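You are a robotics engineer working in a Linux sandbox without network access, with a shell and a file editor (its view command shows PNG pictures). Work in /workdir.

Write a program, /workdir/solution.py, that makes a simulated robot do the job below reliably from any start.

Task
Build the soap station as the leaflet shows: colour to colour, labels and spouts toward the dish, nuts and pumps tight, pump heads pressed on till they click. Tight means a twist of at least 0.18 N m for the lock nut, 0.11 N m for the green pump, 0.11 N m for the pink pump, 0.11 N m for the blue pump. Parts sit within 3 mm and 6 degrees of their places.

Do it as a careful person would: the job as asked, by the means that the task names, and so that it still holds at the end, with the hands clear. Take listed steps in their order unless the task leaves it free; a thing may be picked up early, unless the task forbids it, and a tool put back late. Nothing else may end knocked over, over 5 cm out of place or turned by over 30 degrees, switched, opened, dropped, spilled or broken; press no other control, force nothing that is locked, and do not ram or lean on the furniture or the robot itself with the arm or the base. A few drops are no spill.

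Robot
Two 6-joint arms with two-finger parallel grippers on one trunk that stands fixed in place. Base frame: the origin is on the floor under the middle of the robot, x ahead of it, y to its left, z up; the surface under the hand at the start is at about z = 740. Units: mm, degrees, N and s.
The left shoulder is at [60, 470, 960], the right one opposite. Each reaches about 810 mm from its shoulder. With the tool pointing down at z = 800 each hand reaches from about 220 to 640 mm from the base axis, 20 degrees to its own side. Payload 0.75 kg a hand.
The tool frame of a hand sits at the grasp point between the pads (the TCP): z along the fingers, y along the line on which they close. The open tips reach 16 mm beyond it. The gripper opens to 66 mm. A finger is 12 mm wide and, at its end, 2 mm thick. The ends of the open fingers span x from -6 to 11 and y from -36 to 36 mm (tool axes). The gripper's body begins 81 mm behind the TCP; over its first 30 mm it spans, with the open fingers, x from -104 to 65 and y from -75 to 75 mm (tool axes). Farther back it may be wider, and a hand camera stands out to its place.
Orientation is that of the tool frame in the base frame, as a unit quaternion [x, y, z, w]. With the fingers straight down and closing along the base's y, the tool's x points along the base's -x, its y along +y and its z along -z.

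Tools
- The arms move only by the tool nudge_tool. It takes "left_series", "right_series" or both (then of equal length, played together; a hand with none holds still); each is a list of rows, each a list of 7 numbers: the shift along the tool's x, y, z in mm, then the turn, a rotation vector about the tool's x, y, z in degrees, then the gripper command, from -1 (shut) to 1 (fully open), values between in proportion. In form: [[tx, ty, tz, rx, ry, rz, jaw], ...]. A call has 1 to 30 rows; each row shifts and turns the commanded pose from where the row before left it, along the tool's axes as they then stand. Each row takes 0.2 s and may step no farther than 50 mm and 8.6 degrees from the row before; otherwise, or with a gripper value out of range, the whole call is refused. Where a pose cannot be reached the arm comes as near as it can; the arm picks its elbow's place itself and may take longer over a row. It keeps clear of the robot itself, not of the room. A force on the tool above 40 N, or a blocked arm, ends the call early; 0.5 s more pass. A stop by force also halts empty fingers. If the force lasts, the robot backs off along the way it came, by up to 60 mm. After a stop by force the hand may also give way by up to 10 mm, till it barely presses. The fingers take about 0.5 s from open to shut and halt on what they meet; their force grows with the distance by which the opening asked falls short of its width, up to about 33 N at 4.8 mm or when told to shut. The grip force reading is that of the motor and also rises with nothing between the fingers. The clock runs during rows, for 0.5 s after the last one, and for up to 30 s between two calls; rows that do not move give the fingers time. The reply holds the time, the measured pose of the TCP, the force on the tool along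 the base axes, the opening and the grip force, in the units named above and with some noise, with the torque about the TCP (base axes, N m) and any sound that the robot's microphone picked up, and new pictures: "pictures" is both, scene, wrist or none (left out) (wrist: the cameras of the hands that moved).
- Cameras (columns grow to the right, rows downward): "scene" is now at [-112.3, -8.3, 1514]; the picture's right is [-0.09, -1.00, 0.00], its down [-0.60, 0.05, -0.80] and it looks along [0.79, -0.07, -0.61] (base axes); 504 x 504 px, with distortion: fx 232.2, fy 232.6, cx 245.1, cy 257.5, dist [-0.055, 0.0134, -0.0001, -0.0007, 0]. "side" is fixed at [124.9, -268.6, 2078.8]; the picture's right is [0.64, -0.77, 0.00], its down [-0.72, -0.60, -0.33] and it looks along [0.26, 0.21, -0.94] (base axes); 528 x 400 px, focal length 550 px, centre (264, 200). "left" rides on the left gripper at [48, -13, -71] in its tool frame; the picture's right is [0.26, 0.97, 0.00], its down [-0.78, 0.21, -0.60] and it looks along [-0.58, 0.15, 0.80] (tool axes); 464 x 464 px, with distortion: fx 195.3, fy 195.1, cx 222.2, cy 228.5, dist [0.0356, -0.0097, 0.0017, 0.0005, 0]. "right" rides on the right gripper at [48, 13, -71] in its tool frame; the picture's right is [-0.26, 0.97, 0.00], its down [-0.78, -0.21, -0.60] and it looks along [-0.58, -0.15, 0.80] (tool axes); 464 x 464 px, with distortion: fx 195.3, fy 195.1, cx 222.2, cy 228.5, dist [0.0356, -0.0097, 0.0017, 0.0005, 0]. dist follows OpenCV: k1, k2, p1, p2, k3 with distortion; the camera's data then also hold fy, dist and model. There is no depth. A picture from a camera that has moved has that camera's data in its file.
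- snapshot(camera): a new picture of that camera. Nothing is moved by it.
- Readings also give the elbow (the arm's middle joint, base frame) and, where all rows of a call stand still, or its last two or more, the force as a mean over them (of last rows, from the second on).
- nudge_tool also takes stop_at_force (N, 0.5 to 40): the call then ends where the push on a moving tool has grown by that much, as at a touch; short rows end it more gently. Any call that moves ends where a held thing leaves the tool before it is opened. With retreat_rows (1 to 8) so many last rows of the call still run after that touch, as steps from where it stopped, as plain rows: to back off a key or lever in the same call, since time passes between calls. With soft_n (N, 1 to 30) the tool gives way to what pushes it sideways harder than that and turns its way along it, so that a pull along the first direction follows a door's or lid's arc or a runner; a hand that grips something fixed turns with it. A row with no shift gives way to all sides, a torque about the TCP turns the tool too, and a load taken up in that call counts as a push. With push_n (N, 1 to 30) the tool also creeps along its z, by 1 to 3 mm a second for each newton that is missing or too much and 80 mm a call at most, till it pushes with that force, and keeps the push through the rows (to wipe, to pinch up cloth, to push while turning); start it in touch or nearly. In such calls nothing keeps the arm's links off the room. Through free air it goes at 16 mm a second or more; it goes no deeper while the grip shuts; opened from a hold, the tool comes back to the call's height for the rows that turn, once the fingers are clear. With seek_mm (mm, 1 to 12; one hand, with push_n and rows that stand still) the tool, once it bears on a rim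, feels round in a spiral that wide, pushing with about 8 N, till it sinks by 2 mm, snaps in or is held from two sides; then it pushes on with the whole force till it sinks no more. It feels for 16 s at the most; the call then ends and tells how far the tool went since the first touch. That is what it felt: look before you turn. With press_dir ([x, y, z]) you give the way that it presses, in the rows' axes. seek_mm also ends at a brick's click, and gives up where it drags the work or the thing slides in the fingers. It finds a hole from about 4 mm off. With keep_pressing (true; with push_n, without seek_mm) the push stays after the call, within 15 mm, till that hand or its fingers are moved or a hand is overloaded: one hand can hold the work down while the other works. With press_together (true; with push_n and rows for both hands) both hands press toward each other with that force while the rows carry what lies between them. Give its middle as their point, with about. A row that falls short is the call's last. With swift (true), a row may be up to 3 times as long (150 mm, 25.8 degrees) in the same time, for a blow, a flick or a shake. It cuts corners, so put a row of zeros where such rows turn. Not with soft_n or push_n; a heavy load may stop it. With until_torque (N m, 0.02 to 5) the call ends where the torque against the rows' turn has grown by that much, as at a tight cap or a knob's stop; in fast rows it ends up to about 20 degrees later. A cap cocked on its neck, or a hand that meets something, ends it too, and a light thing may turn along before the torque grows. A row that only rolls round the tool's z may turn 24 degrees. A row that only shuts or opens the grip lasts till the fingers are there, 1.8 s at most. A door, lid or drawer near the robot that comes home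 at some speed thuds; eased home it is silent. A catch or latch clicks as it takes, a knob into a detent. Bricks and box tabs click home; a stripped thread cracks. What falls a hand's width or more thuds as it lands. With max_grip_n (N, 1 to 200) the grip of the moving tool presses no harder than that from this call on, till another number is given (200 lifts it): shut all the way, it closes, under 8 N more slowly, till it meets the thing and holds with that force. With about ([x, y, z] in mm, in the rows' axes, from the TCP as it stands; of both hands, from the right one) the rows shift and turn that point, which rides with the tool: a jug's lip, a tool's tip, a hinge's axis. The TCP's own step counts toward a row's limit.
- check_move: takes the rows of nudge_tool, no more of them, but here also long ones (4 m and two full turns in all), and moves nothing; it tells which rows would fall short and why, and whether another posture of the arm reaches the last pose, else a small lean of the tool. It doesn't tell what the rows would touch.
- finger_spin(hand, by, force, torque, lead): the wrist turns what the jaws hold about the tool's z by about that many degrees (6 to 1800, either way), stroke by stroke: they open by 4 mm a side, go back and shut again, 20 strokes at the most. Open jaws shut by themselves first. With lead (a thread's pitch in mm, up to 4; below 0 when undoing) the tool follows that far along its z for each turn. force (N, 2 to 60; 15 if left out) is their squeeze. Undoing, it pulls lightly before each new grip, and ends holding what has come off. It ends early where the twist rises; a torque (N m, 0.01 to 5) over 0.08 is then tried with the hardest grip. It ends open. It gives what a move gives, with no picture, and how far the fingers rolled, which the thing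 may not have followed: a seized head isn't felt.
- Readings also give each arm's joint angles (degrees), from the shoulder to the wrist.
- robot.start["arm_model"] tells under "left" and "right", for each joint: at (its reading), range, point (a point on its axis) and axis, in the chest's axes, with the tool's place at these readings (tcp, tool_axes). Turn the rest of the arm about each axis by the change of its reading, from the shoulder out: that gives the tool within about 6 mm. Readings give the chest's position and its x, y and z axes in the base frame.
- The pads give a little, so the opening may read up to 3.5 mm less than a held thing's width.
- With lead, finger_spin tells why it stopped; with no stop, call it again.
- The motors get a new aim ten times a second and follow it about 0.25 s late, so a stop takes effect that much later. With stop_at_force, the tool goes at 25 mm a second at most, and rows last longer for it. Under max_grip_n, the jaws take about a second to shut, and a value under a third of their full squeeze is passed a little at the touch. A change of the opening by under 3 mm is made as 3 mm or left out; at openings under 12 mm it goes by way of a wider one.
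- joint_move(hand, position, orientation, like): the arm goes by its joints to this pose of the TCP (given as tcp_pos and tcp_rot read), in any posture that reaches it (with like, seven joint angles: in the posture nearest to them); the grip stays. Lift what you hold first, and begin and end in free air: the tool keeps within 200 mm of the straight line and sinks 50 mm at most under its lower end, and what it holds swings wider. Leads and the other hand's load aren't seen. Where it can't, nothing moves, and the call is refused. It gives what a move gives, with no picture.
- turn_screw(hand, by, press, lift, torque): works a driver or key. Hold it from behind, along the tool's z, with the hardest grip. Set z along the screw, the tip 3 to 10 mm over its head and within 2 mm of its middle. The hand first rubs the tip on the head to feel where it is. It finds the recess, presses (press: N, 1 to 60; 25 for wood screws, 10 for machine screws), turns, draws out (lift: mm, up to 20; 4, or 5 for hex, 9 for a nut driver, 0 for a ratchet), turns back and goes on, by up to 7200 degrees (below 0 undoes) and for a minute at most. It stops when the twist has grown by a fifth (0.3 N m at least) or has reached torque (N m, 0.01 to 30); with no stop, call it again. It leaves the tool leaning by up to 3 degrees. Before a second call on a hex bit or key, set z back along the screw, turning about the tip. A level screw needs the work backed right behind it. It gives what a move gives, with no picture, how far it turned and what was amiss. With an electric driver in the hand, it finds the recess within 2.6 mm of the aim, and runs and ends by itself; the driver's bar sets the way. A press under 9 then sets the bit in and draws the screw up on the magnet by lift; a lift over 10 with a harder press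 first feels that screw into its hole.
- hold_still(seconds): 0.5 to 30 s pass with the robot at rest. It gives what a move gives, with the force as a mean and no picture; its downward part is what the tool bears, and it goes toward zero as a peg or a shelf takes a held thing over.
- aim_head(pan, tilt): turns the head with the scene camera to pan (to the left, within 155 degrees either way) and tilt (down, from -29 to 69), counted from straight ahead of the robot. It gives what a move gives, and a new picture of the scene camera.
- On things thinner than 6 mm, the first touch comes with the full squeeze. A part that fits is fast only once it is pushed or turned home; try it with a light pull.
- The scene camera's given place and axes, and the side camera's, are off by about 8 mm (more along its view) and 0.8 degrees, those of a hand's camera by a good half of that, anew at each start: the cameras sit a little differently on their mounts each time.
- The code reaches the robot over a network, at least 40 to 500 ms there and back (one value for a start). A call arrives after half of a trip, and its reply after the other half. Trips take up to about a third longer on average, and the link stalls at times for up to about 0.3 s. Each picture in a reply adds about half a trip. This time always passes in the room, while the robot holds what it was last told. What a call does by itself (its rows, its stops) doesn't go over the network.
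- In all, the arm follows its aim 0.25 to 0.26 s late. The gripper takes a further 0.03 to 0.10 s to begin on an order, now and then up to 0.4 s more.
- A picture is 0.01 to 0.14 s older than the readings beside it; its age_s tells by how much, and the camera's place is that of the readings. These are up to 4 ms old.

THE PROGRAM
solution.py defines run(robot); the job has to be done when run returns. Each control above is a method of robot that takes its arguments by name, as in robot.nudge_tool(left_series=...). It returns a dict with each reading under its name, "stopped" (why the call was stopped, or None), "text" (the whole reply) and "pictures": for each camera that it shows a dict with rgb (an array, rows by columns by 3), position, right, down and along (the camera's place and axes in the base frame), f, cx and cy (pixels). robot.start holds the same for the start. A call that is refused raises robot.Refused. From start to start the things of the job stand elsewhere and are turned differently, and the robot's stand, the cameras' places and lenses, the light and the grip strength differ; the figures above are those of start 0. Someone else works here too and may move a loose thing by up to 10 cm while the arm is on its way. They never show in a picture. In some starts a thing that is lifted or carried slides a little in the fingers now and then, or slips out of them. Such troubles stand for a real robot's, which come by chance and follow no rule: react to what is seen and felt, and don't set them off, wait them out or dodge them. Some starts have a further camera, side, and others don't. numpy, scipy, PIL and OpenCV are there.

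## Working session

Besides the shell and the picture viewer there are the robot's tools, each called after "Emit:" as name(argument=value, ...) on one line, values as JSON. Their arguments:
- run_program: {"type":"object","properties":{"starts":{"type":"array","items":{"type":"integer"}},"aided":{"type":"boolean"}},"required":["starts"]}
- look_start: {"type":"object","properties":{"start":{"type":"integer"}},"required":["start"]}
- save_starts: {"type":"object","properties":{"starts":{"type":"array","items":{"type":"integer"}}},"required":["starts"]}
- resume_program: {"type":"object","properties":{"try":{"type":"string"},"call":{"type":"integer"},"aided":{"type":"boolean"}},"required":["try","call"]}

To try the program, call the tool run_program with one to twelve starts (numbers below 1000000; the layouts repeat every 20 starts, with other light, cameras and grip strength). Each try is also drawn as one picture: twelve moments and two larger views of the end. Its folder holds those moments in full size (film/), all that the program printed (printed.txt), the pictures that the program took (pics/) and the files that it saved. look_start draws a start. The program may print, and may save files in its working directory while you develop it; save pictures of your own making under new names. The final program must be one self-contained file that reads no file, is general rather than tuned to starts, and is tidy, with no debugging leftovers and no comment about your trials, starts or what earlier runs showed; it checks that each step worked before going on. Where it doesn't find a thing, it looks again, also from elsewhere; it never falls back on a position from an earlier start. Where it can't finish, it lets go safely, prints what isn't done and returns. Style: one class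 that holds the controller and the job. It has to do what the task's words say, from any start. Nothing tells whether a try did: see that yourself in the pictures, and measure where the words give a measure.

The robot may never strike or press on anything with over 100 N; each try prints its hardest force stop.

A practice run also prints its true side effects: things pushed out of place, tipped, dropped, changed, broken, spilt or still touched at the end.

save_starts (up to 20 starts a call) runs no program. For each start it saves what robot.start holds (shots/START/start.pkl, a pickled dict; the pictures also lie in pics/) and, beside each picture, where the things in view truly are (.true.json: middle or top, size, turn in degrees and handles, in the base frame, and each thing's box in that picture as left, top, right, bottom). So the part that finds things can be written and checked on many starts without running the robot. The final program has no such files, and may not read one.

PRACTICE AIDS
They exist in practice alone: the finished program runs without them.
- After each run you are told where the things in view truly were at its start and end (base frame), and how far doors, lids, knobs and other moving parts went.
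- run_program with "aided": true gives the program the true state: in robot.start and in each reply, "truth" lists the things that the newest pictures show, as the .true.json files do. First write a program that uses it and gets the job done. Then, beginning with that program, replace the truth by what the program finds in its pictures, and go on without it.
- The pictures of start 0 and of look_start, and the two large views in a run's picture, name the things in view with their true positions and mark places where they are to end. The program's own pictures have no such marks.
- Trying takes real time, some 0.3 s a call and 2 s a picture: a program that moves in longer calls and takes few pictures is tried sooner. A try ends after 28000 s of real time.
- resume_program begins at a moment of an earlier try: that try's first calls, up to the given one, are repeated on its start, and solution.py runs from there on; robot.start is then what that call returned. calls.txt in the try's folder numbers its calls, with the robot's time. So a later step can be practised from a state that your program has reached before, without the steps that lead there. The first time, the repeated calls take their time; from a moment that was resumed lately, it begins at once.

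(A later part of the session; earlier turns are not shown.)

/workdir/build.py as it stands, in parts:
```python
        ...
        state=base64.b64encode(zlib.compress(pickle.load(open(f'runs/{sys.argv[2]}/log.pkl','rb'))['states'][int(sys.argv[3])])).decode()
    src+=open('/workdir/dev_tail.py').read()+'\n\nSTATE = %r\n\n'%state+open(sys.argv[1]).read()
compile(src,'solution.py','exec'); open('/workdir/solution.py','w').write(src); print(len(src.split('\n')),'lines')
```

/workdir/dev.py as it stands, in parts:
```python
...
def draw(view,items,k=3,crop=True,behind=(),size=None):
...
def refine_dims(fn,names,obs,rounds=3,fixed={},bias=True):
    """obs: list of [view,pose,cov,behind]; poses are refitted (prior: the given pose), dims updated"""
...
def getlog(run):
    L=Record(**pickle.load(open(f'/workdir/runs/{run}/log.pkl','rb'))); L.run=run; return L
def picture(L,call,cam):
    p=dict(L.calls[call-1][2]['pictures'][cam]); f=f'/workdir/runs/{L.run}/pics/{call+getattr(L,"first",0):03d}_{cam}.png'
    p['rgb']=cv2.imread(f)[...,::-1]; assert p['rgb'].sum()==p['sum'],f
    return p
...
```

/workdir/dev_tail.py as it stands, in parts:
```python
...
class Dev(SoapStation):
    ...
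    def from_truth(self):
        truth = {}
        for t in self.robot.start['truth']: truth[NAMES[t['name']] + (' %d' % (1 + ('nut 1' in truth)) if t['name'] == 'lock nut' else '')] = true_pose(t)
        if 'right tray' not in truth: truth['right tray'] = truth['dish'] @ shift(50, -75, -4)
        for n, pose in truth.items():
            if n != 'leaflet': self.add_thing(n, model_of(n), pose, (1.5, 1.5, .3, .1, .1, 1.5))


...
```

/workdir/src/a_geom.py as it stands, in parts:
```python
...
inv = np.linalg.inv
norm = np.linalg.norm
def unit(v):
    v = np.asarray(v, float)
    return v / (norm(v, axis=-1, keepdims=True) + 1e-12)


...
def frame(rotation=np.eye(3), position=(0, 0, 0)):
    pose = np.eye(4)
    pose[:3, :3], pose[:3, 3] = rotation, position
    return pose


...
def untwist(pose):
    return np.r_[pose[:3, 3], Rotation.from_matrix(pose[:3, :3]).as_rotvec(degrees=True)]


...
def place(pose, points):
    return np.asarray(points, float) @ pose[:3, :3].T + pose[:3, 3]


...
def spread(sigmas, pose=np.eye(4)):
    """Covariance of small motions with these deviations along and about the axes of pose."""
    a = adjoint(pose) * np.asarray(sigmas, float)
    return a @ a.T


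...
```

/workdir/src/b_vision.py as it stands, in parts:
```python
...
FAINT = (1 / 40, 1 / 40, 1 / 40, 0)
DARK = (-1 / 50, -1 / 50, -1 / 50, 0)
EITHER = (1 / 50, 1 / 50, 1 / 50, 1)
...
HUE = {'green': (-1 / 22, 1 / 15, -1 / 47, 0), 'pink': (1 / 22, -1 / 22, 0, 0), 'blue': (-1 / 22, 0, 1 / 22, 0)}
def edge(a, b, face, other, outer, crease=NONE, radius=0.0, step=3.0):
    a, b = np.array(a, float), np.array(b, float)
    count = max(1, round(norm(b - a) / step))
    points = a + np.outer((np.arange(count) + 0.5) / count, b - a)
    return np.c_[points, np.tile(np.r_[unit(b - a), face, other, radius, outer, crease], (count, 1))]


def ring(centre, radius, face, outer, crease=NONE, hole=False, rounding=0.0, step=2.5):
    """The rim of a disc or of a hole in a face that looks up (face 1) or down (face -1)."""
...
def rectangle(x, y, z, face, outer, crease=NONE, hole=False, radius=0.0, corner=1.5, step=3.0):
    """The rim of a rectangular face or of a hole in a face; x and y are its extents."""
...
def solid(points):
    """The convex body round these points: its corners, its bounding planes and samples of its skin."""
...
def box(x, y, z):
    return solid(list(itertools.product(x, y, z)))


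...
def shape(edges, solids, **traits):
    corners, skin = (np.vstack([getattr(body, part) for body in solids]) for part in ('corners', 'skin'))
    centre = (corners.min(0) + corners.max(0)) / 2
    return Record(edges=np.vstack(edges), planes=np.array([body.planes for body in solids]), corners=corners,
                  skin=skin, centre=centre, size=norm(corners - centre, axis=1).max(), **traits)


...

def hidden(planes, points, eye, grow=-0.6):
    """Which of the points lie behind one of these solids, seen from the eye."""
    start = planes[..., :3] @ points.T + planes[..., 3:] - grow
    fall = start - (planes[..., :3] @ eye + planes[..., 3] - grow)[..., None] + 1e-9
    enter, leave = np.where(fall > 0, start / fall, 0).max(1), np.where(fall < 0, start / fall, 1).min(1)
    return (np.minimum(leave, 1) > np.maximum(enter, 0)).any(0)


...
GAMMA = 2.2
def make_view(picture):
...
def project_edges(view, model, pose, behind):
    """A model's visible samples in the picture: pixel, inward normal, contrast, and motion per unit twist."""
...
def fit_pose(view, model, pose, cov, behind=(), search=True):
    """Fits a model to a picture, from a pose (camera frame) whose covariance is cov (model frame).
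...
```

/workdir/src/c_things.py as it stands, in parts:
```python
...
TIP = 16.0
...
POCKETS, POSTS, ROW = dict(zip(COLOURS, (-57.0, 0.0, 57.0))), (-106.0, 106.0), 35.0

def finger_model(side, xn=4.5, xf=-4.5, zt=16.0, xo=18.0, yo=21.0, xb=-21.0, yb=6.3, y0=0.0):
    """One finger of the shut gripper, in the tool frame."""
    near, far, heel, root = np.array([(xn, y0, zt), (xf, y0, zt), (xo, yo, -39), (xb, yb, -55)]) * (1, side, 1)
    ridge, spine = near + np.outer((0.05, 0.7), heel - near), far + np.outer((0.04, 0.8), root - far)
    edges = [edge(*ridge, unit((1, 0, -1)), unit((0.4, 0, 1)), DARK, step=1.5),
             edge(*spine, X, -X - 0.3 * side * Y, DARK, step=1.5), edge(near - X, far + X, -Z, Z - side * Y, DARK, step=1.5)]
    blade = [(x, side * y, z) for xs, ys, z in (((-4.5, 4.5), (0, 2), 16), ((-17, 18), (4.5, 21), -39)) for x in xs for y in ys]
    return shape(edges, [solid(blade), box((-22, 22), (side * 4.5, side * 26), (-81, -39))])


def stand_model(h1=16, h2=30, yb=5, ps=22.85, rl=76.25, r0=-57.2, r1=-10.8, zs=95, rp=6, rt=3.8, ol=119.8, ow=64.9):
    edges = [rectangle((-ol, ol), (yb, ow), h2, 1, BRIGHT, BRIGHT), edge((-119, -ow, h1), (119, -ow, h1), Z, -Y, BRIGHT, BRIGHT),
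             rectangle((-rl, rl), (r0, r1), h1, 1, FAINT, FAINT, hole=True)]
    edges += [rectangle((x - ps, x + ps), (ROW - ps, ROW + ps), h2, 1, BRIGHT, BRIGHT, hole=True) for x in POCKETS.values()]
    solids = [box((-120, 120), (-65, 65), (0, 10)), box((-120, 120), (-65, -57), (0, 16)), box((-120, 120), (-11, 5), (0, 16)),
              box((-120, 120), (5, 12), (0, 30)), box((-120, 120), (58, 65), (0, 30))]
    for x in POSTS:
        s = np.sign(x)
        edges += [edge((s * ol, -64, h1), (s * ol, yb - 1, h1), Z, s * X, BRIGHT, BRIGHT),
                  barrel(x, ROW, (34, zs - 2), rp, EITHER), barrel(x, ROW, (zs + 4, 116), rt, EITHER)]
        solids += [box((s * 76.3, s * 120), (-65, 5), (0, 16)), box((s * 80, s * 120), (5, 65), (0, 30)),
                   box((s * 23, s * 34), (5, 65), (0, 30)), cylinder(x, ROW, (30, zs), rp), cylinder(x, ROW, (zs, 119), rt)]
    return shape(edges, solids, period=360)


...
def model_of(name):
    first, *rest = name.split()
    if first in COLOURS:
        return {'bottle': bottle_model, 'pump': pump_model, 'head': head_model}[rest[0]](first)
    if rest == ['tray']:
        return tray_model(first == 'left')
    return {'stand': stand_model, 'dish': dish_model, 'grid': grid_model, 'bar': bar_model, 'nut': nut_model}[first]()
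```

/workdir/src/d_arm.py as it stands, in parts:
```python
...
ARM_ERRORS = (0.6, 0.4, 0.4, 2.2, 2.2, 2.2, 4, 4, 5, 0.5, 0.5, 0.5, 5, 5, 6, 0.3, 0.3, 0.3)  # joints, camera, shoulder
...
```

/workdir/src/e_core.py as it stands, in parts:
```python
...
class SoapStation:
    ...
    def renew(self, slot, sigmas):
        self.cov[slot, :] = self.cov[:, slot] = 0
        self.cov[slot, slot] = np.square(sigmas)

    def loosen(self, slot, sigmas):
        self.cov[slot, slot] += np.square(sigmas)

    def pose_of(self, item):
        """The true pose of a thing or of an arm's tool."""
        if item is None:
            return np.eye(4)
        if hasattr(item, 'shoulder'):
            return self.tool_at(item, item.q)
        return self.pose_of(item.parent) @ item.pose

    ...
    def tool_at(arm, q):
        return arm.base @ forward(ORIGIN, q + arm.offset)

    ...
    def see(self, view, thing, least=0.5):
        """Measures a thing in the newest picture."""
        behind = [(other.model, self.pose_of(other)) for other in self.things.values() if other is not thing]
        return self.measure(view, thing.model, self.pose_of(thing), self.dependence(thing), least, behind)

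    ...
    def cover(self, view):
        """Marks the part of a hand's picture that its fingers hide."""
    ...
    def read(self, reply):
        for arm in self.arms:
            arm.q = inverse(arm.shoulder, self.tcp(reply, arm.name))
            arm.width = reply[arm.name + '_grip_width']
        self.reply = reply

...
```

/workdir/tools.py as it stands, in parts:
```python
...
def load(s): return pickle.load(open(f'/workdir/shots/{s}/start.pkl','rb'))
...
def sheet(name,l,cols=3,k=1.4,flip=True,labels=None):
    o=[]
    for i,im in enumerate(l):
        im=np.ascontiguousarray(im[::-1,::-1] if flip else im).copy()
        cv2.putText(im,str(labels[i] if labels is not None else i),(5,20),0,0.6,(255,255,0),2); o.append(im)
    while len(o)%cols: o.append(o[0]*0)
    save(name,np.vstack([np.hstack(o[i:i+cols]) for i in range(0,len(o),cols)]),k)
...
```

View /workdir/v/a.png

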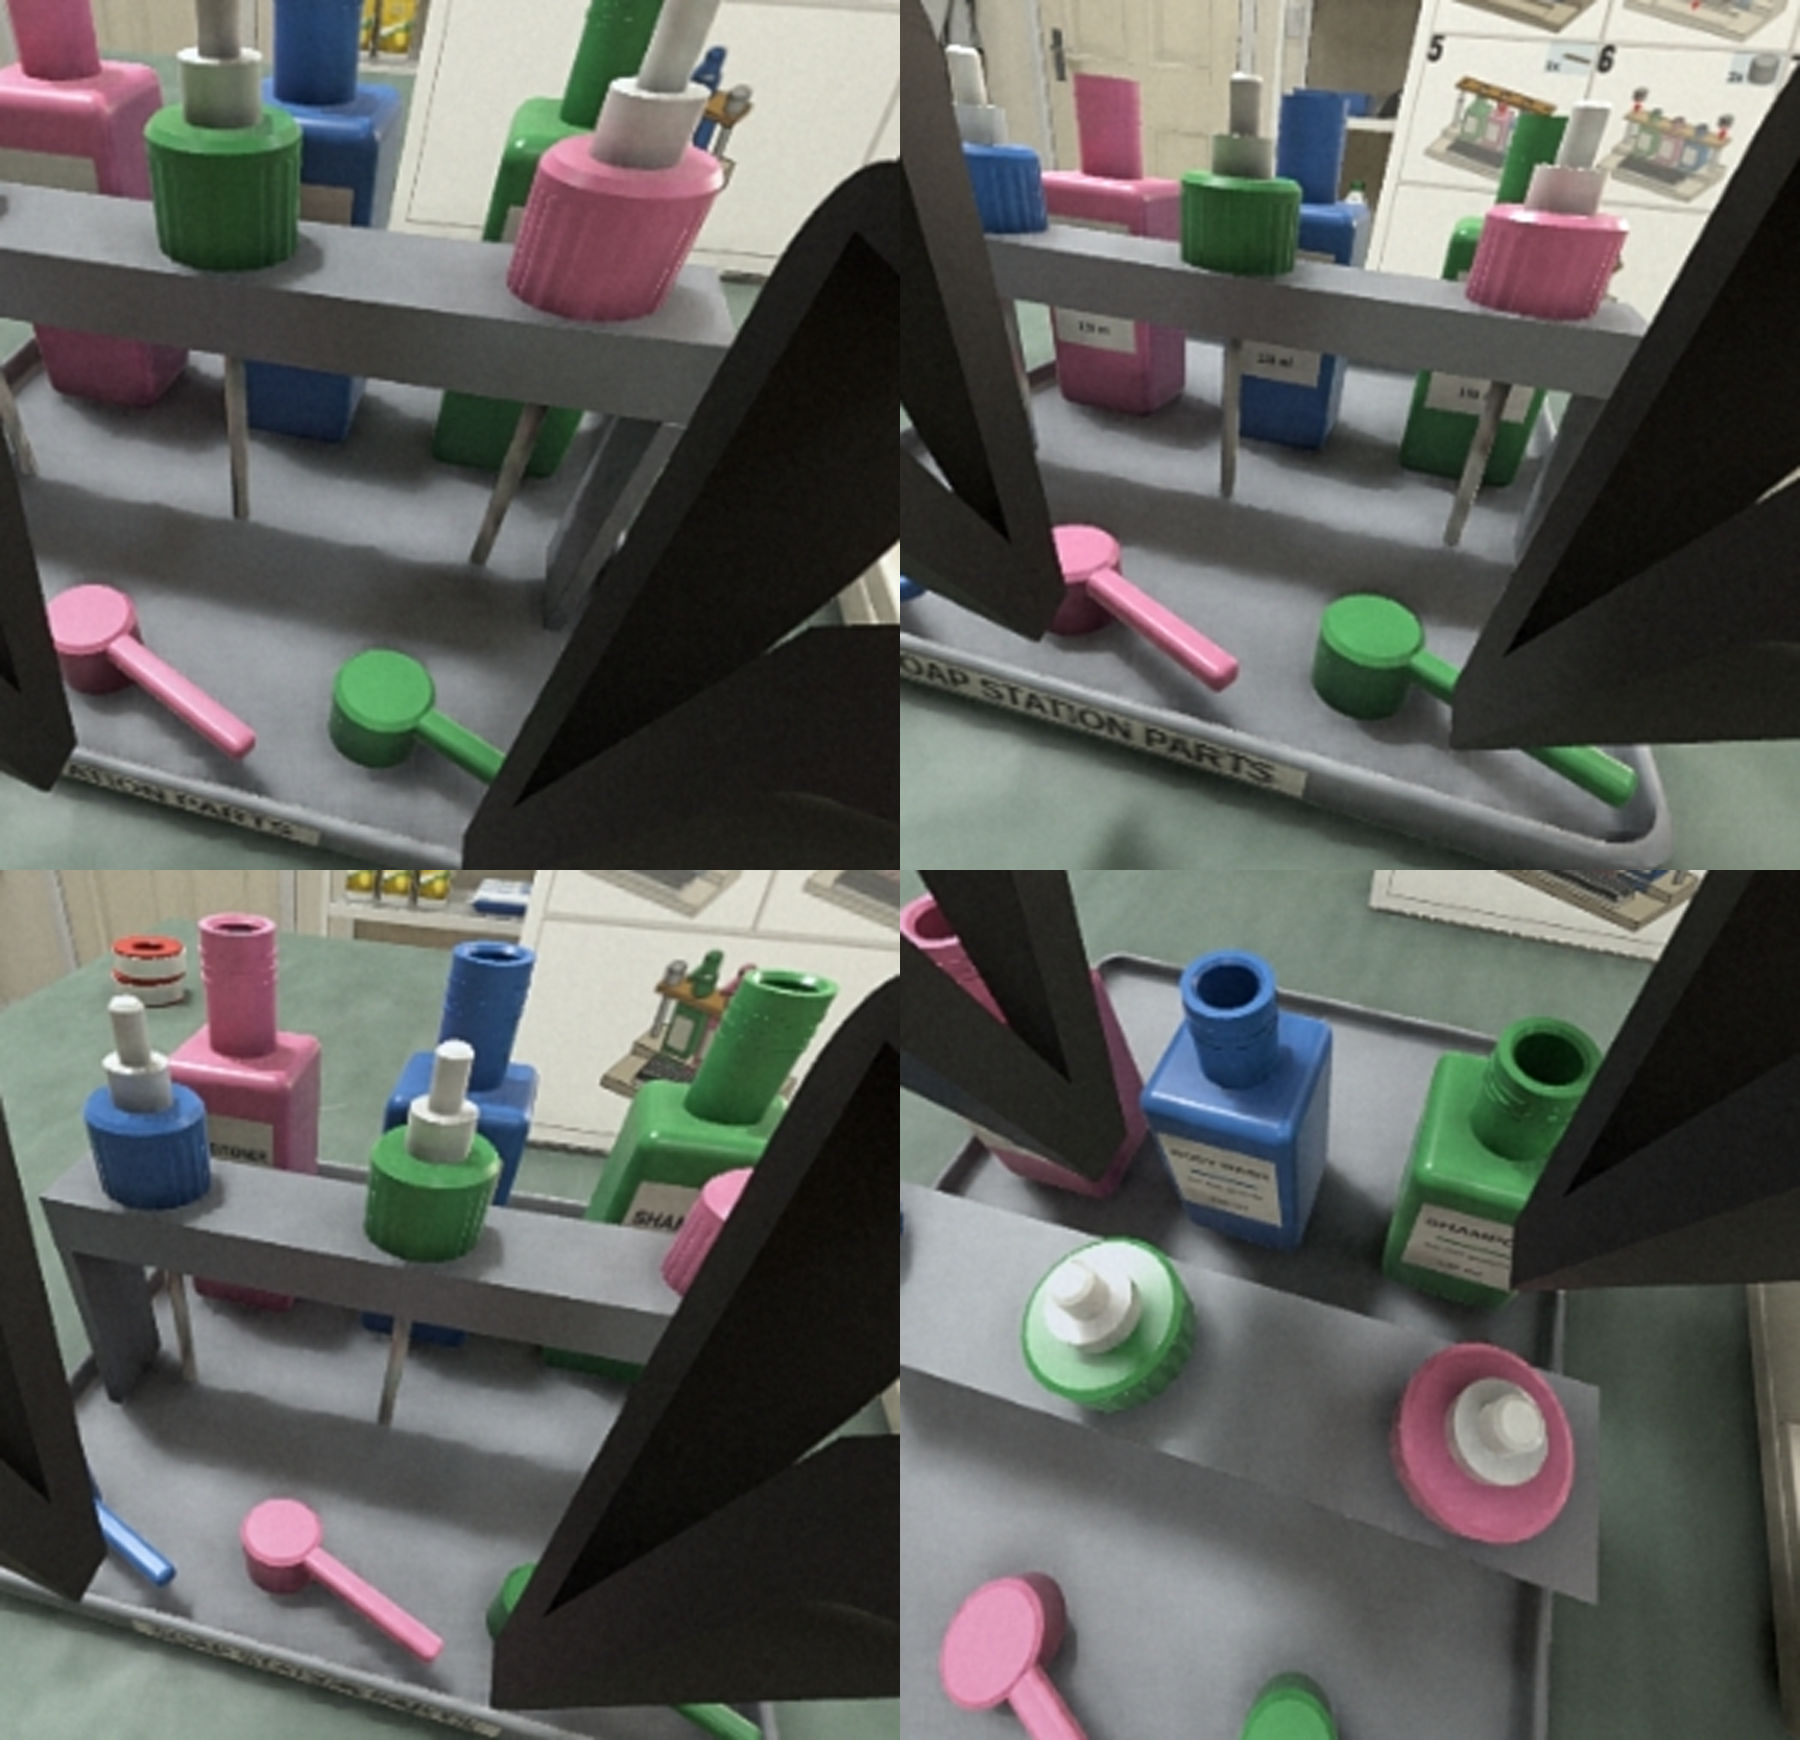

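```bash
cd /workdir && ls runs/008_start12/pics | grep png | tr '\n' ' '; ls runs/008_start12
```

```text
000_left.png 000_right.png 000_scene.png 000_side.png 004_left.png 005_left.png 007_left.png 008_left.png 010_left.png 011_left.png 013_left.png 014_left.png 016_left.png 018_left.png 019_left.png 021_left.png 022_left.png 024_left.png 025_left.png 027_left.png 028_left.png 030_left.png 032_left.png 033_left.png 035_left.png 037_left.png 038_left.png 040_left.png 043_right.png 044_right.png 046_right.png 047_right.png 048_right.png 050_right.png 051_right.png 052_right.png 054_right.png 055_right.png 057_right.png 058_right.png 059_right.png 061_right.png 062_right.png 065_right.png 066_right.png 067_right.png 069_right.png 070_right.png 072_right.png 073_right.png 074_right.png 076_right.png calls.txt
film
film.png
log.pkl
pics
printed.txt
solution.py
trace.txt
```

```bash
cd /workdir && python - <<'E'
s=open('dev.py').read()
s=s.replace('''f=f'/workdir/runs/{L.run}/pics/{call+getattr(L,"first",0):03d}_{cam}.png\'''','''k=sum(1 for c in L.calls[call:] if isinstance(c[2],dict) and cam in c[2]['pictures']); f=sorted(glob.glob(f'/workdir/runs/{L.run}/pics/*_{cam}.png'))[-1-k]''')
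s+='''
exec(compile(open('/workdir/dev_tail.py').read(),'dev_tail.py','exec'))
def offline(run,cls=None):
    L=getlog(run); job=(cls or Dev)(Record(start=L.start)); return L,job
def views_of(L,job,first=0,last=9999):
    for i,(n,a,r) in enumerate(L.calls):
        if not isinstance(r,dict) or not first<=i+1<=last or 'time_s' not in r: continue
        job.read(r)
        for arm in job.arms:
            if arm.name in r['pictures']:
                v=make_view(picture(L,i+1,arm.name)); v.arm=arm; v.q=arm.q; v.call=i+1; v.width=arm.width; job.cover(v)
                job.renew(job.jitter,(.2,.2,.2,.08,.08,.08)); job.loosen(arm.slot[:6],.015); yield v
'''
open('dev.py','w').write(s)
E
cat > t4.py <<'E'
from dev import *
out={}
for run in ('008_start12','008_start4','008_start10'):
    L,job=offline(run); job.from_truth(); V=[]; offs=[]
    job.renew(job.things['stand'].slot,(.3,.3,.1,.03,.03,.3))
    for a in job.arms: job.renew(a.slot,ARM_ERRORS)
    for v in views_of(L,job):
        f=job.see(v,job.things['stand'],.6); V.append(v); offs.append(f.off)
    print(np.array(offs).round(1))
    for a in job.arms: print(run,a.name,a.offset,untwist(a.base)-np.r_[a.shoulder,0,0,0],a.mount[:3,3],np.sqrt(np.diag(job.cov))[a.slot[6:9]])
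    for v in V: v.pose=job.tool_at(v.arm,v.q)@v.arm.mount; v.light=None; v.rgb=v.rgb.astype('uint8'); v.blurred={}; v.covered=v.covered>.5
    out[run]=(V,{n:job.pose_of(t) for n,t in job.things.items()})
pickle.dump(out,open('cal.pkl','wb'))
E
python t4.py
```

```text
[1.3 1.2 1.  1.3 1.3 0.7 0.9 1.  0.  0.6 0.7 0.  0.4 0.7 0.  0.6 0.  0.7 1.1 0.6 0.6 1.2 0.  0.  2.4 0.7 0.7 0.6 1.8 1.6 1.4 0.9 1.4 1.1 0.2 1.  0.6 1.  0.7 0.  0.  0.  0.  0.7 0.7 0.5 0.2 0. ]
008_start12 left [ 0.79  0.08  0.24 -2.51  0.05  0.83] [ 0.2   0.16 -0.43 -0.17 -0.09  0.19] [ 43.53 -13.92 -69.32] [0.54 0.46 0.4 ]
008_start12 right [ 0.56  0.23  0.18 -1.45 -2.31 -1.43] [-4.48 -0.65 -2.05 -0.08 -0.36  0.14] [ 45.42  15.15 -61.42] [0.49 0.44 0.41]
[2.5 1.5 1.5 0.9 1.2 1.1 1.2 1.1 0.  1.  0.3 0.  1.5 0.7 0.  0.7 0.  0.6 1.5 1.6 0.  0.6 0.  0.  1.3 1.2 0.9 0.4 0.8 0.6 2.5 0.4 0.9 1.1 1.1 0.9 0.7 0.9 0.6 0.  0.  0.  0.  0.  0.  0.1 0.9 1.1]
008_start4 left [ 0.29  0.09  0.29 -0.6  -3.09 -2.72] [-9.9  -0.89 -1.42  0.1  -0.22  0.06] [ 53.78 -11.86 -69.54] [0.58 0.53 0.41]
008_start4 right [-0.24 -0.04  0.13  1.08 -1.71 -0.83] [-3.23 -2.42 -2.71  0.01 -0.05 -0.06] [ 52.49  13.71 -76.05] [0.59 0.58 0.45]
[2.  2.6 1.5 1.4 2.9 1.6 1.3 1.3 0.  1.4 0.8 0.  0.7 1.2 0.  0.  0.  0.  0.3 1.7 0.  1.6 2.  1.3 1.9 1.4 1.9 1.1 1.4 0.9 0.8 0.7 0.7 0.1 0.3 0.  0.  0.  0.  0.  1.5 0.3 0.5 0.  0. ]
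008_start10 left [-0.8  -0.2  -0.2   3.27  1.25 -2.89] [ 2.66 -2.15 -0.88  0.13  0.55 -0.2 ] [ 41.76  -6.55 -68.89] [0.59 0.61 0.49]
008_start10 right [ 0.79  0.18 -0.24 -3.1  -1.35  0.47] [-6.16  2.85 -3.73 -0.07 -0.16  0.19] [ 51.36   7.67 -74.4 ] [0.57 0.63 0.45]
```

```bash
cd /workdir && cat > t5.py <<'E'
from dev import *
C=pickle.load(open('cal.pkl','rb'))
def prep(v,cover=True):
    w=Record(**vars(v)); w.rgb=v.rgb.astype('float32'); w.light=cv2.GaussianBlur((w.rgb/255)**GAMMA,(0,0),.6); w.covered=v.covered.astype('float32')*cover; w.blurred={}; return w
def both(xn=4.5, xf=-4.5, zt=16.0, xo=18.0, yo=21.0, xb=-21.0, yb=6.3, y0=0.0):
    e=[]
    for s in (-1,1):
        m=finger_model(s,xn,xf,zt,xo,yo,xb,yb,y0); e.append(np.c_[m.edges[:,:3]+[0,s*32.95,0],m.edges[:,3:]])
    return shape(e,[box((0,1),(0,1),(100,101))])
if __name__=='__main__':
  ims=[]
  for run,(V,W) in C.items():
    for v in (V[1],V[26]):
        ims.append(draw(prep(v,False),[(both(),inv(v.arm.mount))],k=2,crop=False)[300:800])
  sheet('a',ims,2,1,False)
E
python t5.py
```

```text
(no output)
```

View /workdir/v/a.png

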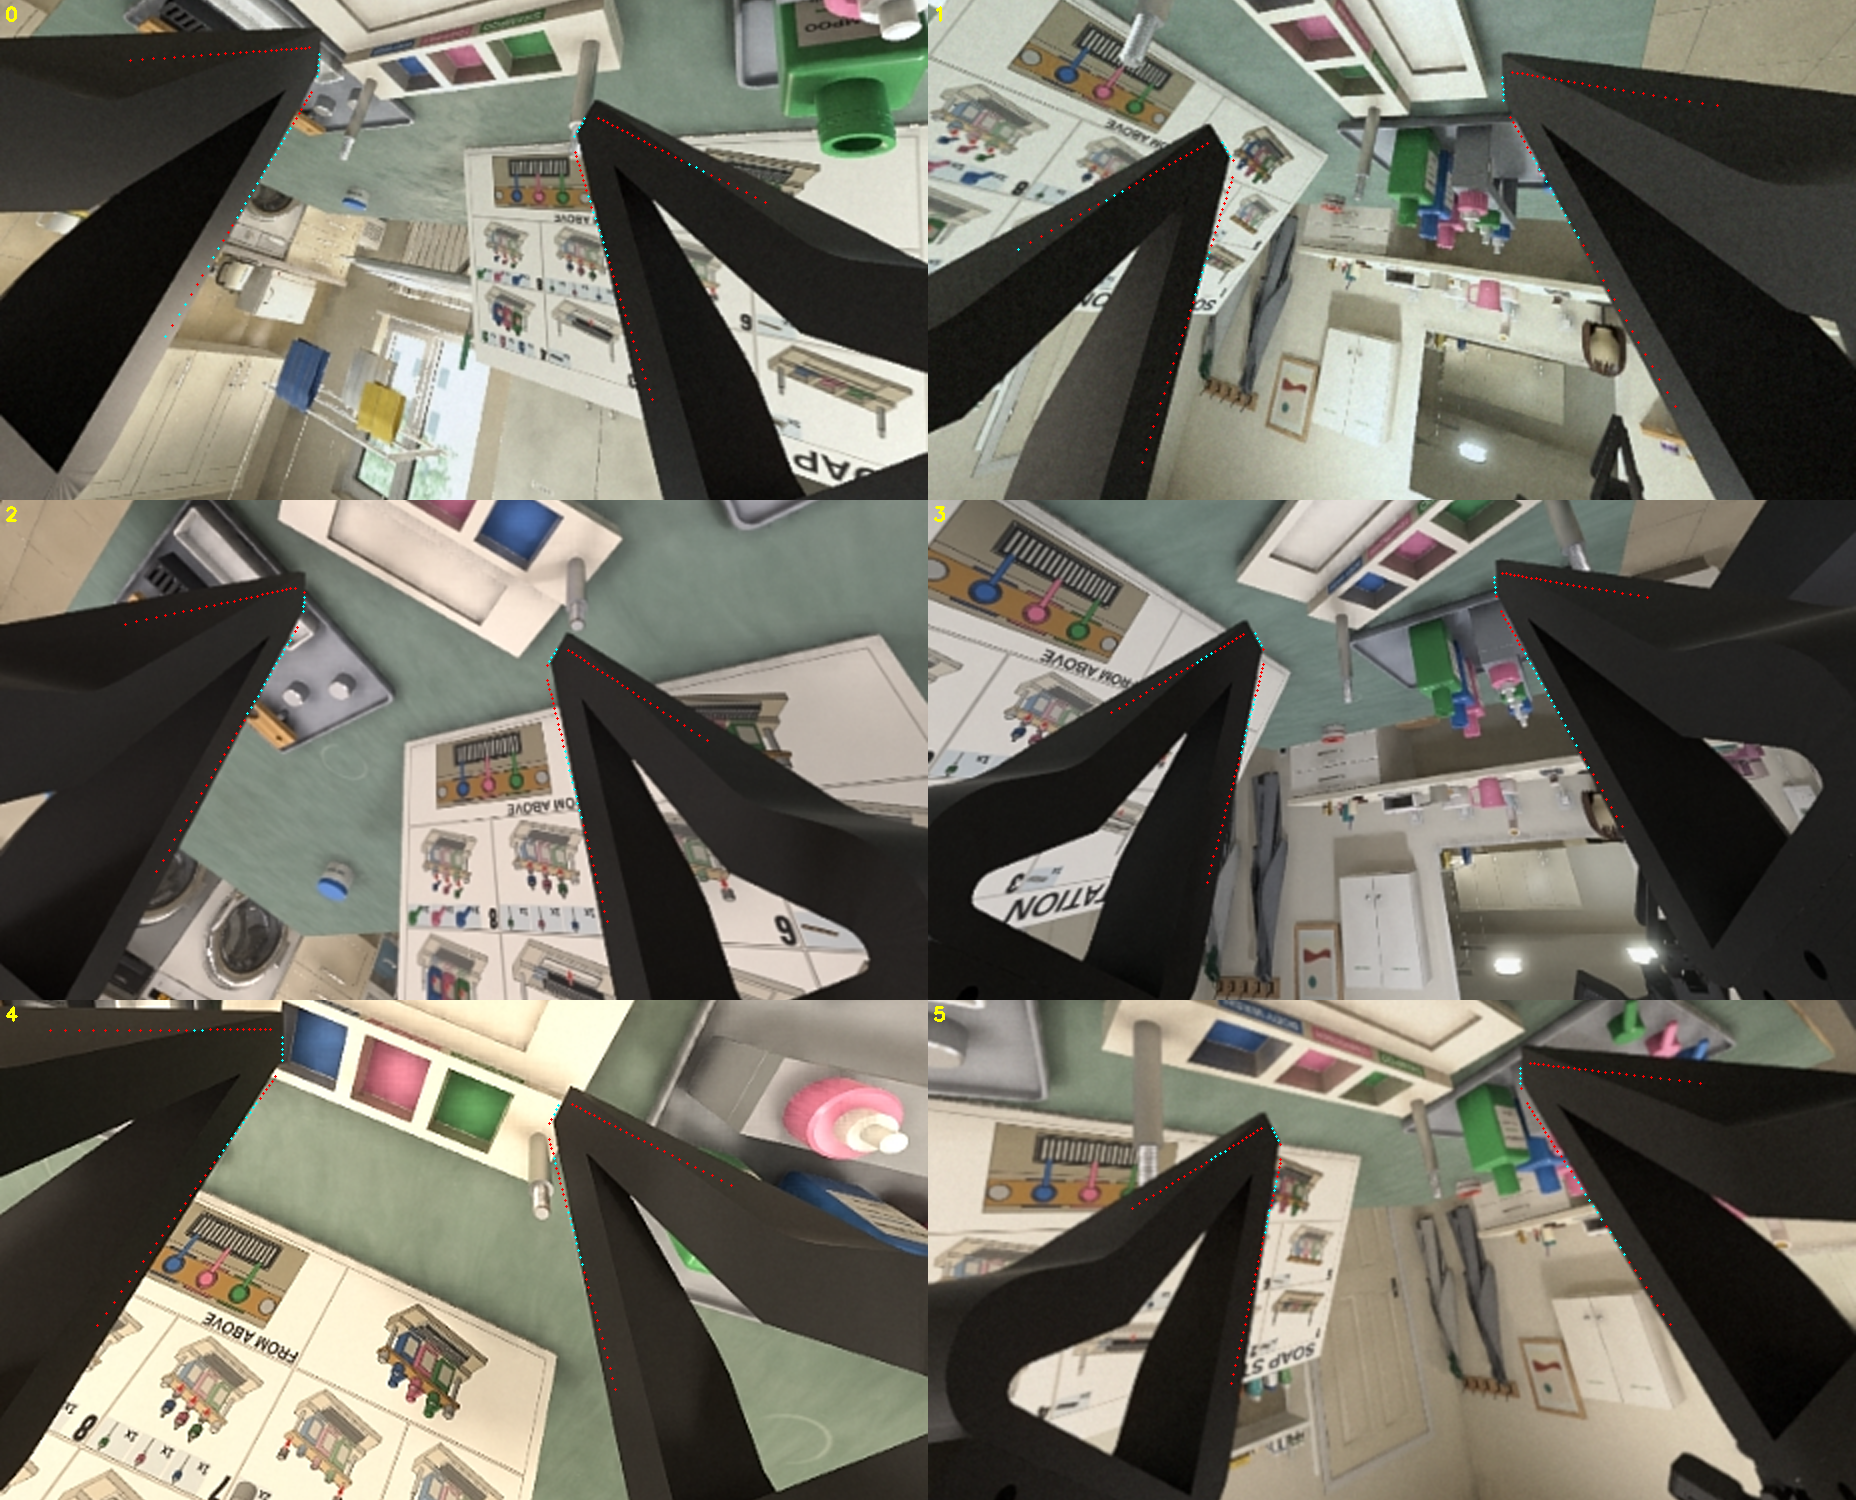

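```bash
cd /workdir && cat > t6.py <<'E'
from t5 import *
obs=[(prep(v,False),inv(v.arm.mount),spread([.5,.5,.5,.1,.1,.1]),()) for run,(V,W) in C.items() for v in V[::6]]
g=refine_dims(both,['xn','xf','zt','xo','xb','yb','y0'],obs,5,dict(xn=6.5,xf=-2.5,xo=20.5,yb=4.5,xb=-19.5),bias=False)
print([round(fit_pose(v,both(**g),T,c,search=False).share,2) for v,T,c,b in obs])
print(np.array([untwist(inv(T)@fit_pose(v,both(**g),T,spread([4,4,4,.1,.1,.1])).pose)[:3] for v,T,c,b in obs[::2]]).T)
E
python t6.py
cat > t7.py <<'E'
from t5 import *
def gather(names,maxd=230,z=.3):
    obs=[]
    for run,(V,W) in C.items():
        for n in names:
            for v in V:
                T=inv(v.pose)@W[n]; c=place(T,model_of(n).centre)
                if norm(c)>maxd or c[2]<.6*norm(c): continue
                beh=[(model_of(o),inv(v.pose)@p) for o,p in W.items() if o!=n]
                s=project_edges(Record(**{**vars(v),'covered':v.covered.astype('float32')}),model_of(n),T,beh)
                if s is not None and len(s.uv)>30: obs.append((v,T,spread([.7,.7,z,.1,.1,.5]),beh))
    return obs
def do(fn,names,dims,fixed={},n=20,rounds=3,**k):
    obs=gather(names,**k); obs=obs[::len(obs)//n+1]; obs=[(prep(v),*o) for v,*o in obs]; print(names,len(obs))
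    g=refine_dims(fn,dims,obs,rounds,fixed) if dims else fixed
    M=fn(**g); F=[fit_pose(v,M,T,c,b,search=False) for v,T,c,b in obs]; print('  share',np.array([f.share for f in F]))
    return [draw(v,[(M,f.pose)],4,True,b,300) for (v,T,c,b),f in zip(obs,F)][::max(1,len(obs)//6)][:6]
if __name__=='__main__':
    ims=do(dish_model,['dish'],['l','w','h','rb','t'])+do(grid_model,['grid'],['l','w','h'])+do(bar_model,['bar'],['l','w','h','rn','rs'])+do(nut_model,['nut 1','nut 2'],['r','h','c','cb'])
    sheet('a',ims,6,1)
E
python t7.py
```

```text
xn=7.08(0.33) xf=-1.56(0.38) zt=15.47(0.62) xo=20.45(0.19) xb=-22.92(0.69) yb=5.34(0.32) y0=-0.24(0.23) bias 0.00 rms 0.42
xn=7.55(0.32) xf=-1.10(0.37) zt=15.25(0.61) xo=20.38(0.17) xb=-24.86(0.55) yb=5.92(0.28) y0=-0.42(0.23) bias 0.00 rms 0.34
xn=8.88(0.28) xf=-0.56(0.33) zt=14.94(0.56) xo=20.68(0.13) xb=-24.68(0.48) yb=5.77(0.24) y0=-0.70(0.21) bias 0.00 rms 0.29
xn=9.66(0.25) xf=-0.56(0.29) zt=13.98(0.51) xo=20.78(0.11) xb=-24.11(0.40) yb=5.47(0.20) y0=-0.77(0.18) bias -0.00 rms 0.23
xn=9.78(0.24) xf=-0.52(0.29) zt=13.73(0.47) xo=20.74(0.11) xb=-23.85(0.38) yb=5.33(0.19) y0=-0.81(0.18) bias -0.00 rms 0.18
[np.float64(0.96), np.float64(0.88), np.float64(0.95), np.float64(0.87), np.float64(0.97), np.float64(0.96), np.float64(0.87), np.float64(1.0), np.float64(0.95), np.float64(0.96), np.float64(0.7), np.float64(0.87), np.float64(0.88), np.float64(0.94), np.float64(0.92), np.float64(0.99), np.float64(0.94), np.float64(0.98), np.float64(0.82), np.float64(0.99), np.float64(0.94), np.float64(0.87), np.float64(1.0), np.float64(1.0)]
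[[-0.11 -0.13  0.   -0.01  0.31  3.21 -0.05 -0.06 -0.22 -0.24  0.14  0.12]
 [-0.34 -0.34  0.35  0.34 -0.03 -2.55  0.55  0.54  0.13  0.12  0.52  0.51]
 [ 0.61  0.59  0.35  0.42  0.17 -5.62 -0.94 -0.94 -0.29 -0.16  0.1   0.08]]
['dish'] 13
l=75.12(0.17) w=21.93(0.07) h=14.02(0.24) rb=1.26(0.39) t=2.42(0.09) bias -0.31 rms 0.38
l=74.99(0.44) w=21.71(0.54) h=16.27(2.48) rb=-0.99(1.36) t=2.42(4.47) bias 0.29 rms 0.17
l=75.09(0.19) w=21.84(0.07) h=14.08(0.26) rb=0.17(0.65) t=2.34(0.10) bias -0.36 rms 0.39
  share [0.94 0.99 0.56 1.   1.   0.78 0.85 0.29 0.91 1.   0.9  0.89 1.  ]
['grid'] 20
l=70.77(0.15) w=17.66(0.09) h=19.59(0.25) bias 0.60 rms 0.33
l=70.46(0.19) w=17.88(0.16) h=17.87(0.73) bias 0.37 rms 0.21
l=70.04(0.20) w=17.96(0.32) h=17.74(4.12) bias 0.97 rms 0.20
  share [1.   0.94 1.   1.   1.   0.98 1.   1.   1.   1.   1.   0.89 1.   1.   0.17 0.35 0.98 0.96 1.   1.  ]
['bar'] 14
l=118.56(0.13) w=18.80(0.04) h=7.50(0.09) rn=12.28(0.08) rs=4.64(0.09) bias 0.12 rms 0.41
l=118.43(0.09) w=18.82(0.03) h=7.30(0.08) rn=12.10(0.03) rs=4.64(0.06) bias 0.04 rms 0.26
l=117.76(0.55) w=18.68(0.04) h=7.56(0.11) rn=12.10(4.47) rs=4.64(4.47) bias 0.04 rms 0.20
  share [0.93 1.   0.96 0.96 0.9  0.8  0.96 0.86 0.96 0.69 0.82 0.88 0.98 0.91]
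['nut 1', 'nut 2'] 16
r=12.25(0.06) h=18.57(0.20) c=2.16(0.28) cb=-0.98(0.40) bias 0.00 rms 0.52
r=12.19(0.06) h=18.51(0.20) c=2.87(0.31) cb=-2.18(0.39) bias 0.00 rms 0.47
r=12.18(0.07) h=18.61(0.22) c=3.41(0.39) cb=-2.64(0.36) bias 0.00 rms 0.41
  share [0.76 0.76 0.94 0.72 0.94 0.89 0.91 0.94 0.78 0.85 0.65 0.85 0.65 0.65 0.82 0.41]
```

View /workdir/v/a.png

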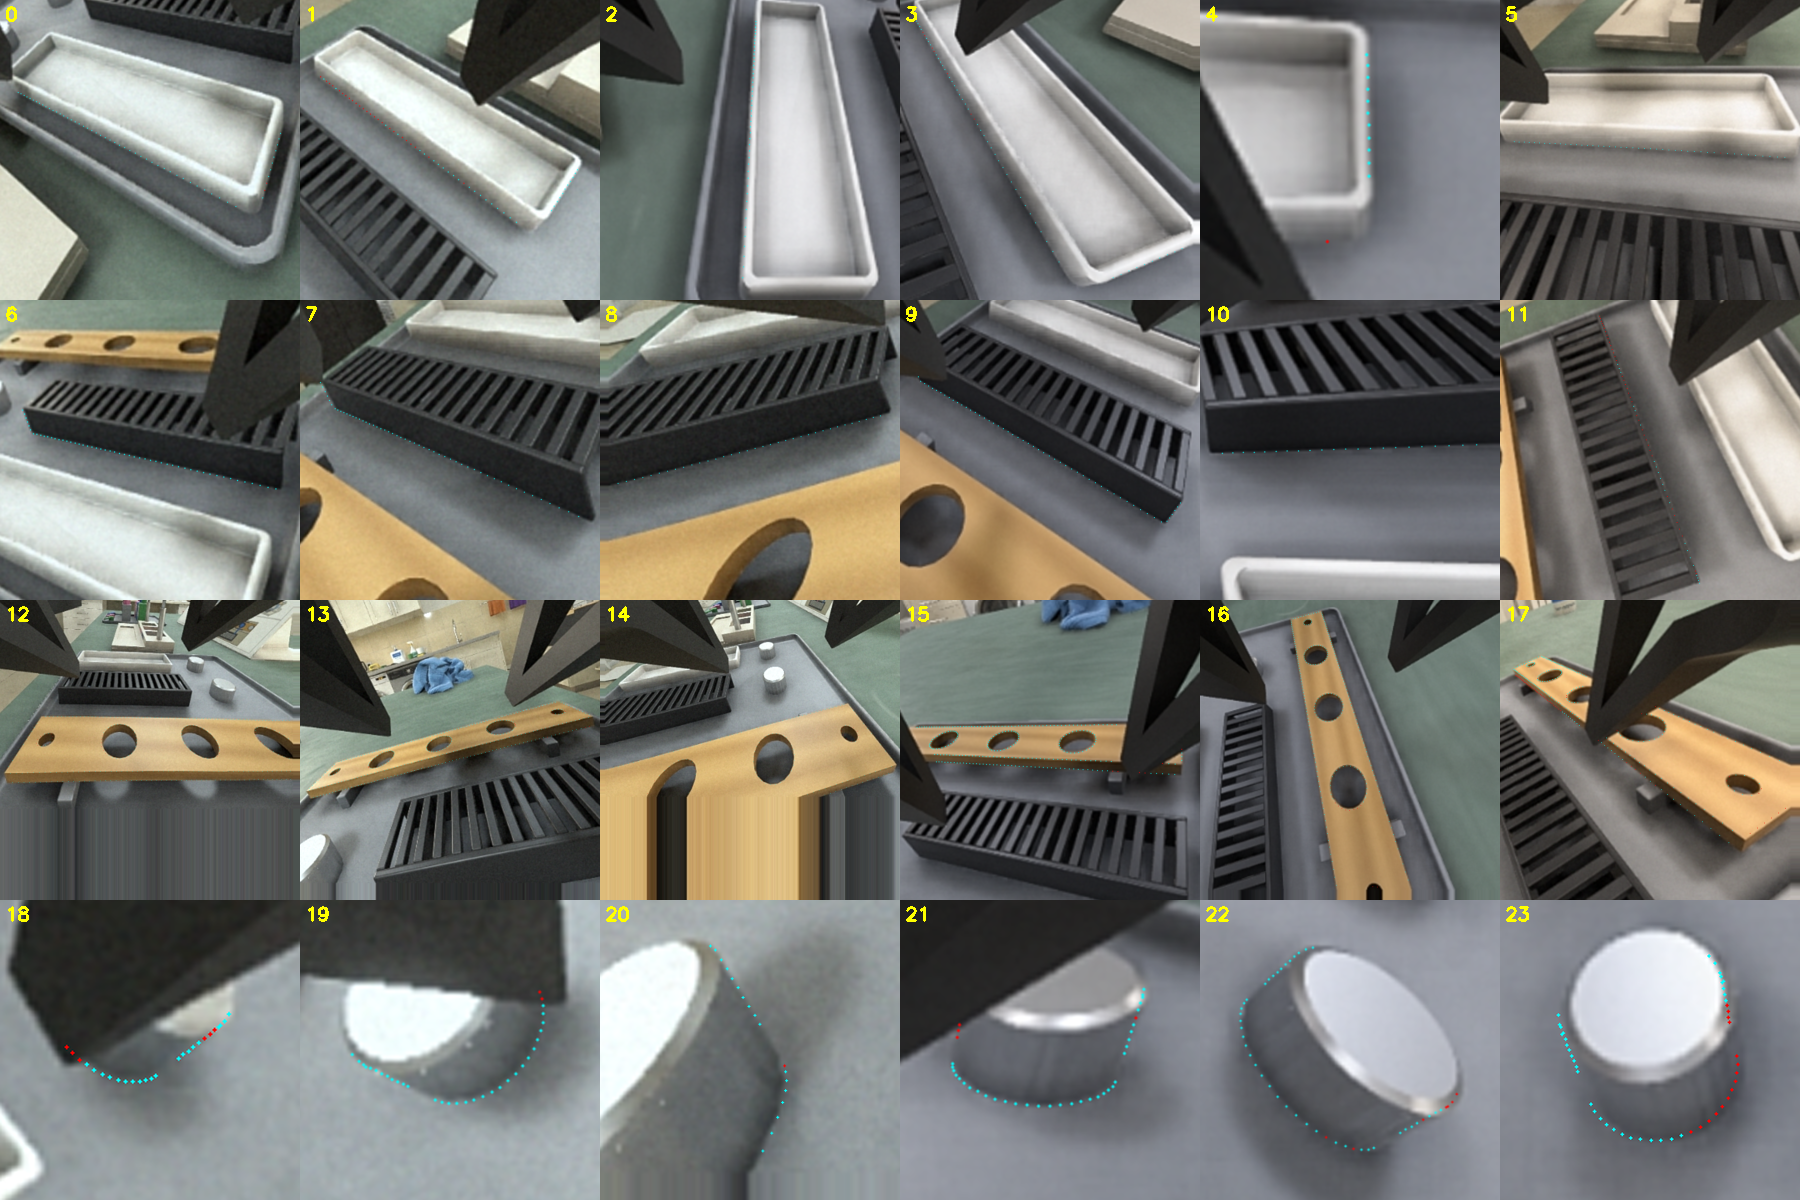

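```bash
cd /workdir && python - <<'E'
s=open('src/c_things.py').read()
a=s.index('def finger_model'); b=s.index('def stand_model')
s=s[:a]+'''def finger_model(side):
    """One finger of the shut gripper, in the tool frame."""
    near, far, heel, root = np.array([(9.8, -0.8, 13.7), (-0.5, -0.8, 13.7), (20.75, 21, -39), (-23.85, 5.3, -55)]) * (1, side, 1)
    ridge, spine = near + np.outer((0.05, 0.7), heel - near), far + np.outer((0.04, 0.8), root - far)
    edges = [edge(*ridge, unit((1, 0, -1)), unit((0.4, 0, 1)), DARK, step=1.5),
             edge(*spine, X, -X - 0.3 * side * Y, DARK, step=1.5),
             edge(near - X, far + X, -Z, Z - side * Y, DARK, step=1.5)]
    cuts = (((-0.5, 9.5), (-0.5, 2), TIP), ((-18.5, 20.5), (4, 21), -39))
    blade = [(x, side * y, z) for xs, ys, z in cuts for x in xs for y in ys]
    return shape(edges, [solid(blade), box((-24, 24), (side * 4, side * 26), (-81, -39))])


'''+s[b:]
open('src/c_things.py','w').write(s)
s=open('src/b_vision.py').read()
s=s.replace("grow=-0.6","grow=-1.2")
open('src/b_vision.py','w').write(s)
E
cat > t8.py <<'E'
from t7 import *
import dev
dev.hidden.__defaults__=(-2.5,)
for names in (['dish'],['grid'],['bar'],['nut 1','nut 2'],['pink bottle'],['blue bottle'],['green pump'],['pink head'],['green head']):
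    obs=gather(names,z=3); obs=obs[::len(obs)//16+1]; D=[]
    for v,T,c,b in obs:
        f=fit_pose(prep(v),model_of(names[0]),T,spread([.4,.4,3,.1,.1,.4]),b,search=True)
        if f.share>.6: D.append(untwist(inv(T)@f.pose)[2])
    print(names,np.median(D).round(2),np.array(D).round(1))
def stand2(h1=16,h2=30,zs=95,zt=119,z0=0,zp=10,rt=3.8,rp=6,ol=119.8,ow=64.9,ps=22.85,rl=76.25,r0=-57.2,r1=-10.8,yb=5):
    m=stand_model(h1,h2,yb,ps,rl,r0,r1,zs,rp,rt,ol,ow)
    e=[m.edges,rectangle((-ol,ol),(-ow,ow),z0,-1,FAINT)]+[ring(np.array([x,35,zt]),rt,1,EITHER,rounding=1) for x in POSTS]
    e+=[rectangle((x-ps,x+ps),(35-ps,35+ps),zp,1,HUE[c],HUE[c]) for c,x in POCKETS.items()][:0]
    m.edges=np.vstack(e); return m
ims=do(stand2,['stand'],['h1','h2','zt','z0','rt','rp','ol','ow','ps','rl','r0','r1','yb'],n=40,maxd=300,z=.05,rounds=2)
E
python t8.py
```

```text
['dish'] -2.19 [-1.7 -1.8 -2.4 -2.6 -3.  -2.6 -1.5 -1.8 -2.2 -2.1 -3.2]
['grid'] -2.68 [-1.2 -2.  -2.9 -0.6 -3.2 -2.7 -2.  -2.4 -6.1 -3.1 -3.1]
['bar'] -2.6 [-2.6 -2.  -1.8 -3.5 -2.2 -2.8 -1.9 -2.2 -2.  -3.1 -3.7 -3.4 -3. ]
['nut 1', 'nut 2'] -2.3 [-2.1 -1.8 -2.4 -1.2 -1.4 -2.8 -2.1 -1.7 -3.5 -2.8 -2.5 -4.8 -2.3]
['pink bottle'] -1.5 [-2.1 -2.4 -1.8 -0.8 -1.2 -0.8 -0.4 -2.2]
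['blue bottle'] -1.17 [-1.1 -2.2 -0.8  1.6 -0.8 -1.3 -1.6 -1.7]
['green pump'] 0.48 [ 1.5 -1.2  0.2  0.7  2.4  0.2  0.6  0.4]
['pink head'] -4.03 [-2.8 -7.  -4.  -4.  -3.4 -4.1 -4.7]
['green head'] -1.77 [-2.  -1.4 -1.5 -2.6]
['stand'] 25
h1=15.80(0.08) h2=29.76(0.07) zt=117.67(0.33) z0=2.43(0.20) rt=3.76(0.06) rp=5.99(0.03) ol=119.77(0.05) ow=64.86(0.05) ps=22.97(0.05) rl=76.25(0.06) r0=-57.10(0.06) r1=-10.76(0.07) yb=5.14(0.06) bias -0.08 rms 0.23
h1=15.79(0.08) h2=29.73(0.07) zt=117.33(0.16) z0=2.27(0.11) rt=3.70(0.06) rp=5.99(0.03) ol=119.77(0.05) ow=64.84(0.05) ps=22.97(0.05) rl=76.26(0.06) r0=-57.09(0.06) r1=-10.77(0.07) yb=5.14(0.06) bias -0.07 rms 0.21
  share [0.96 0.99 0.94 0.9  0.93 0.96 0.97 0.97 0.91 0.94 0.96 0.98 0.97 0.83 0.91 0.97 0.97 0.89 0.92 0.99 0.96 0.94 0.82 0.9  0.79]
```

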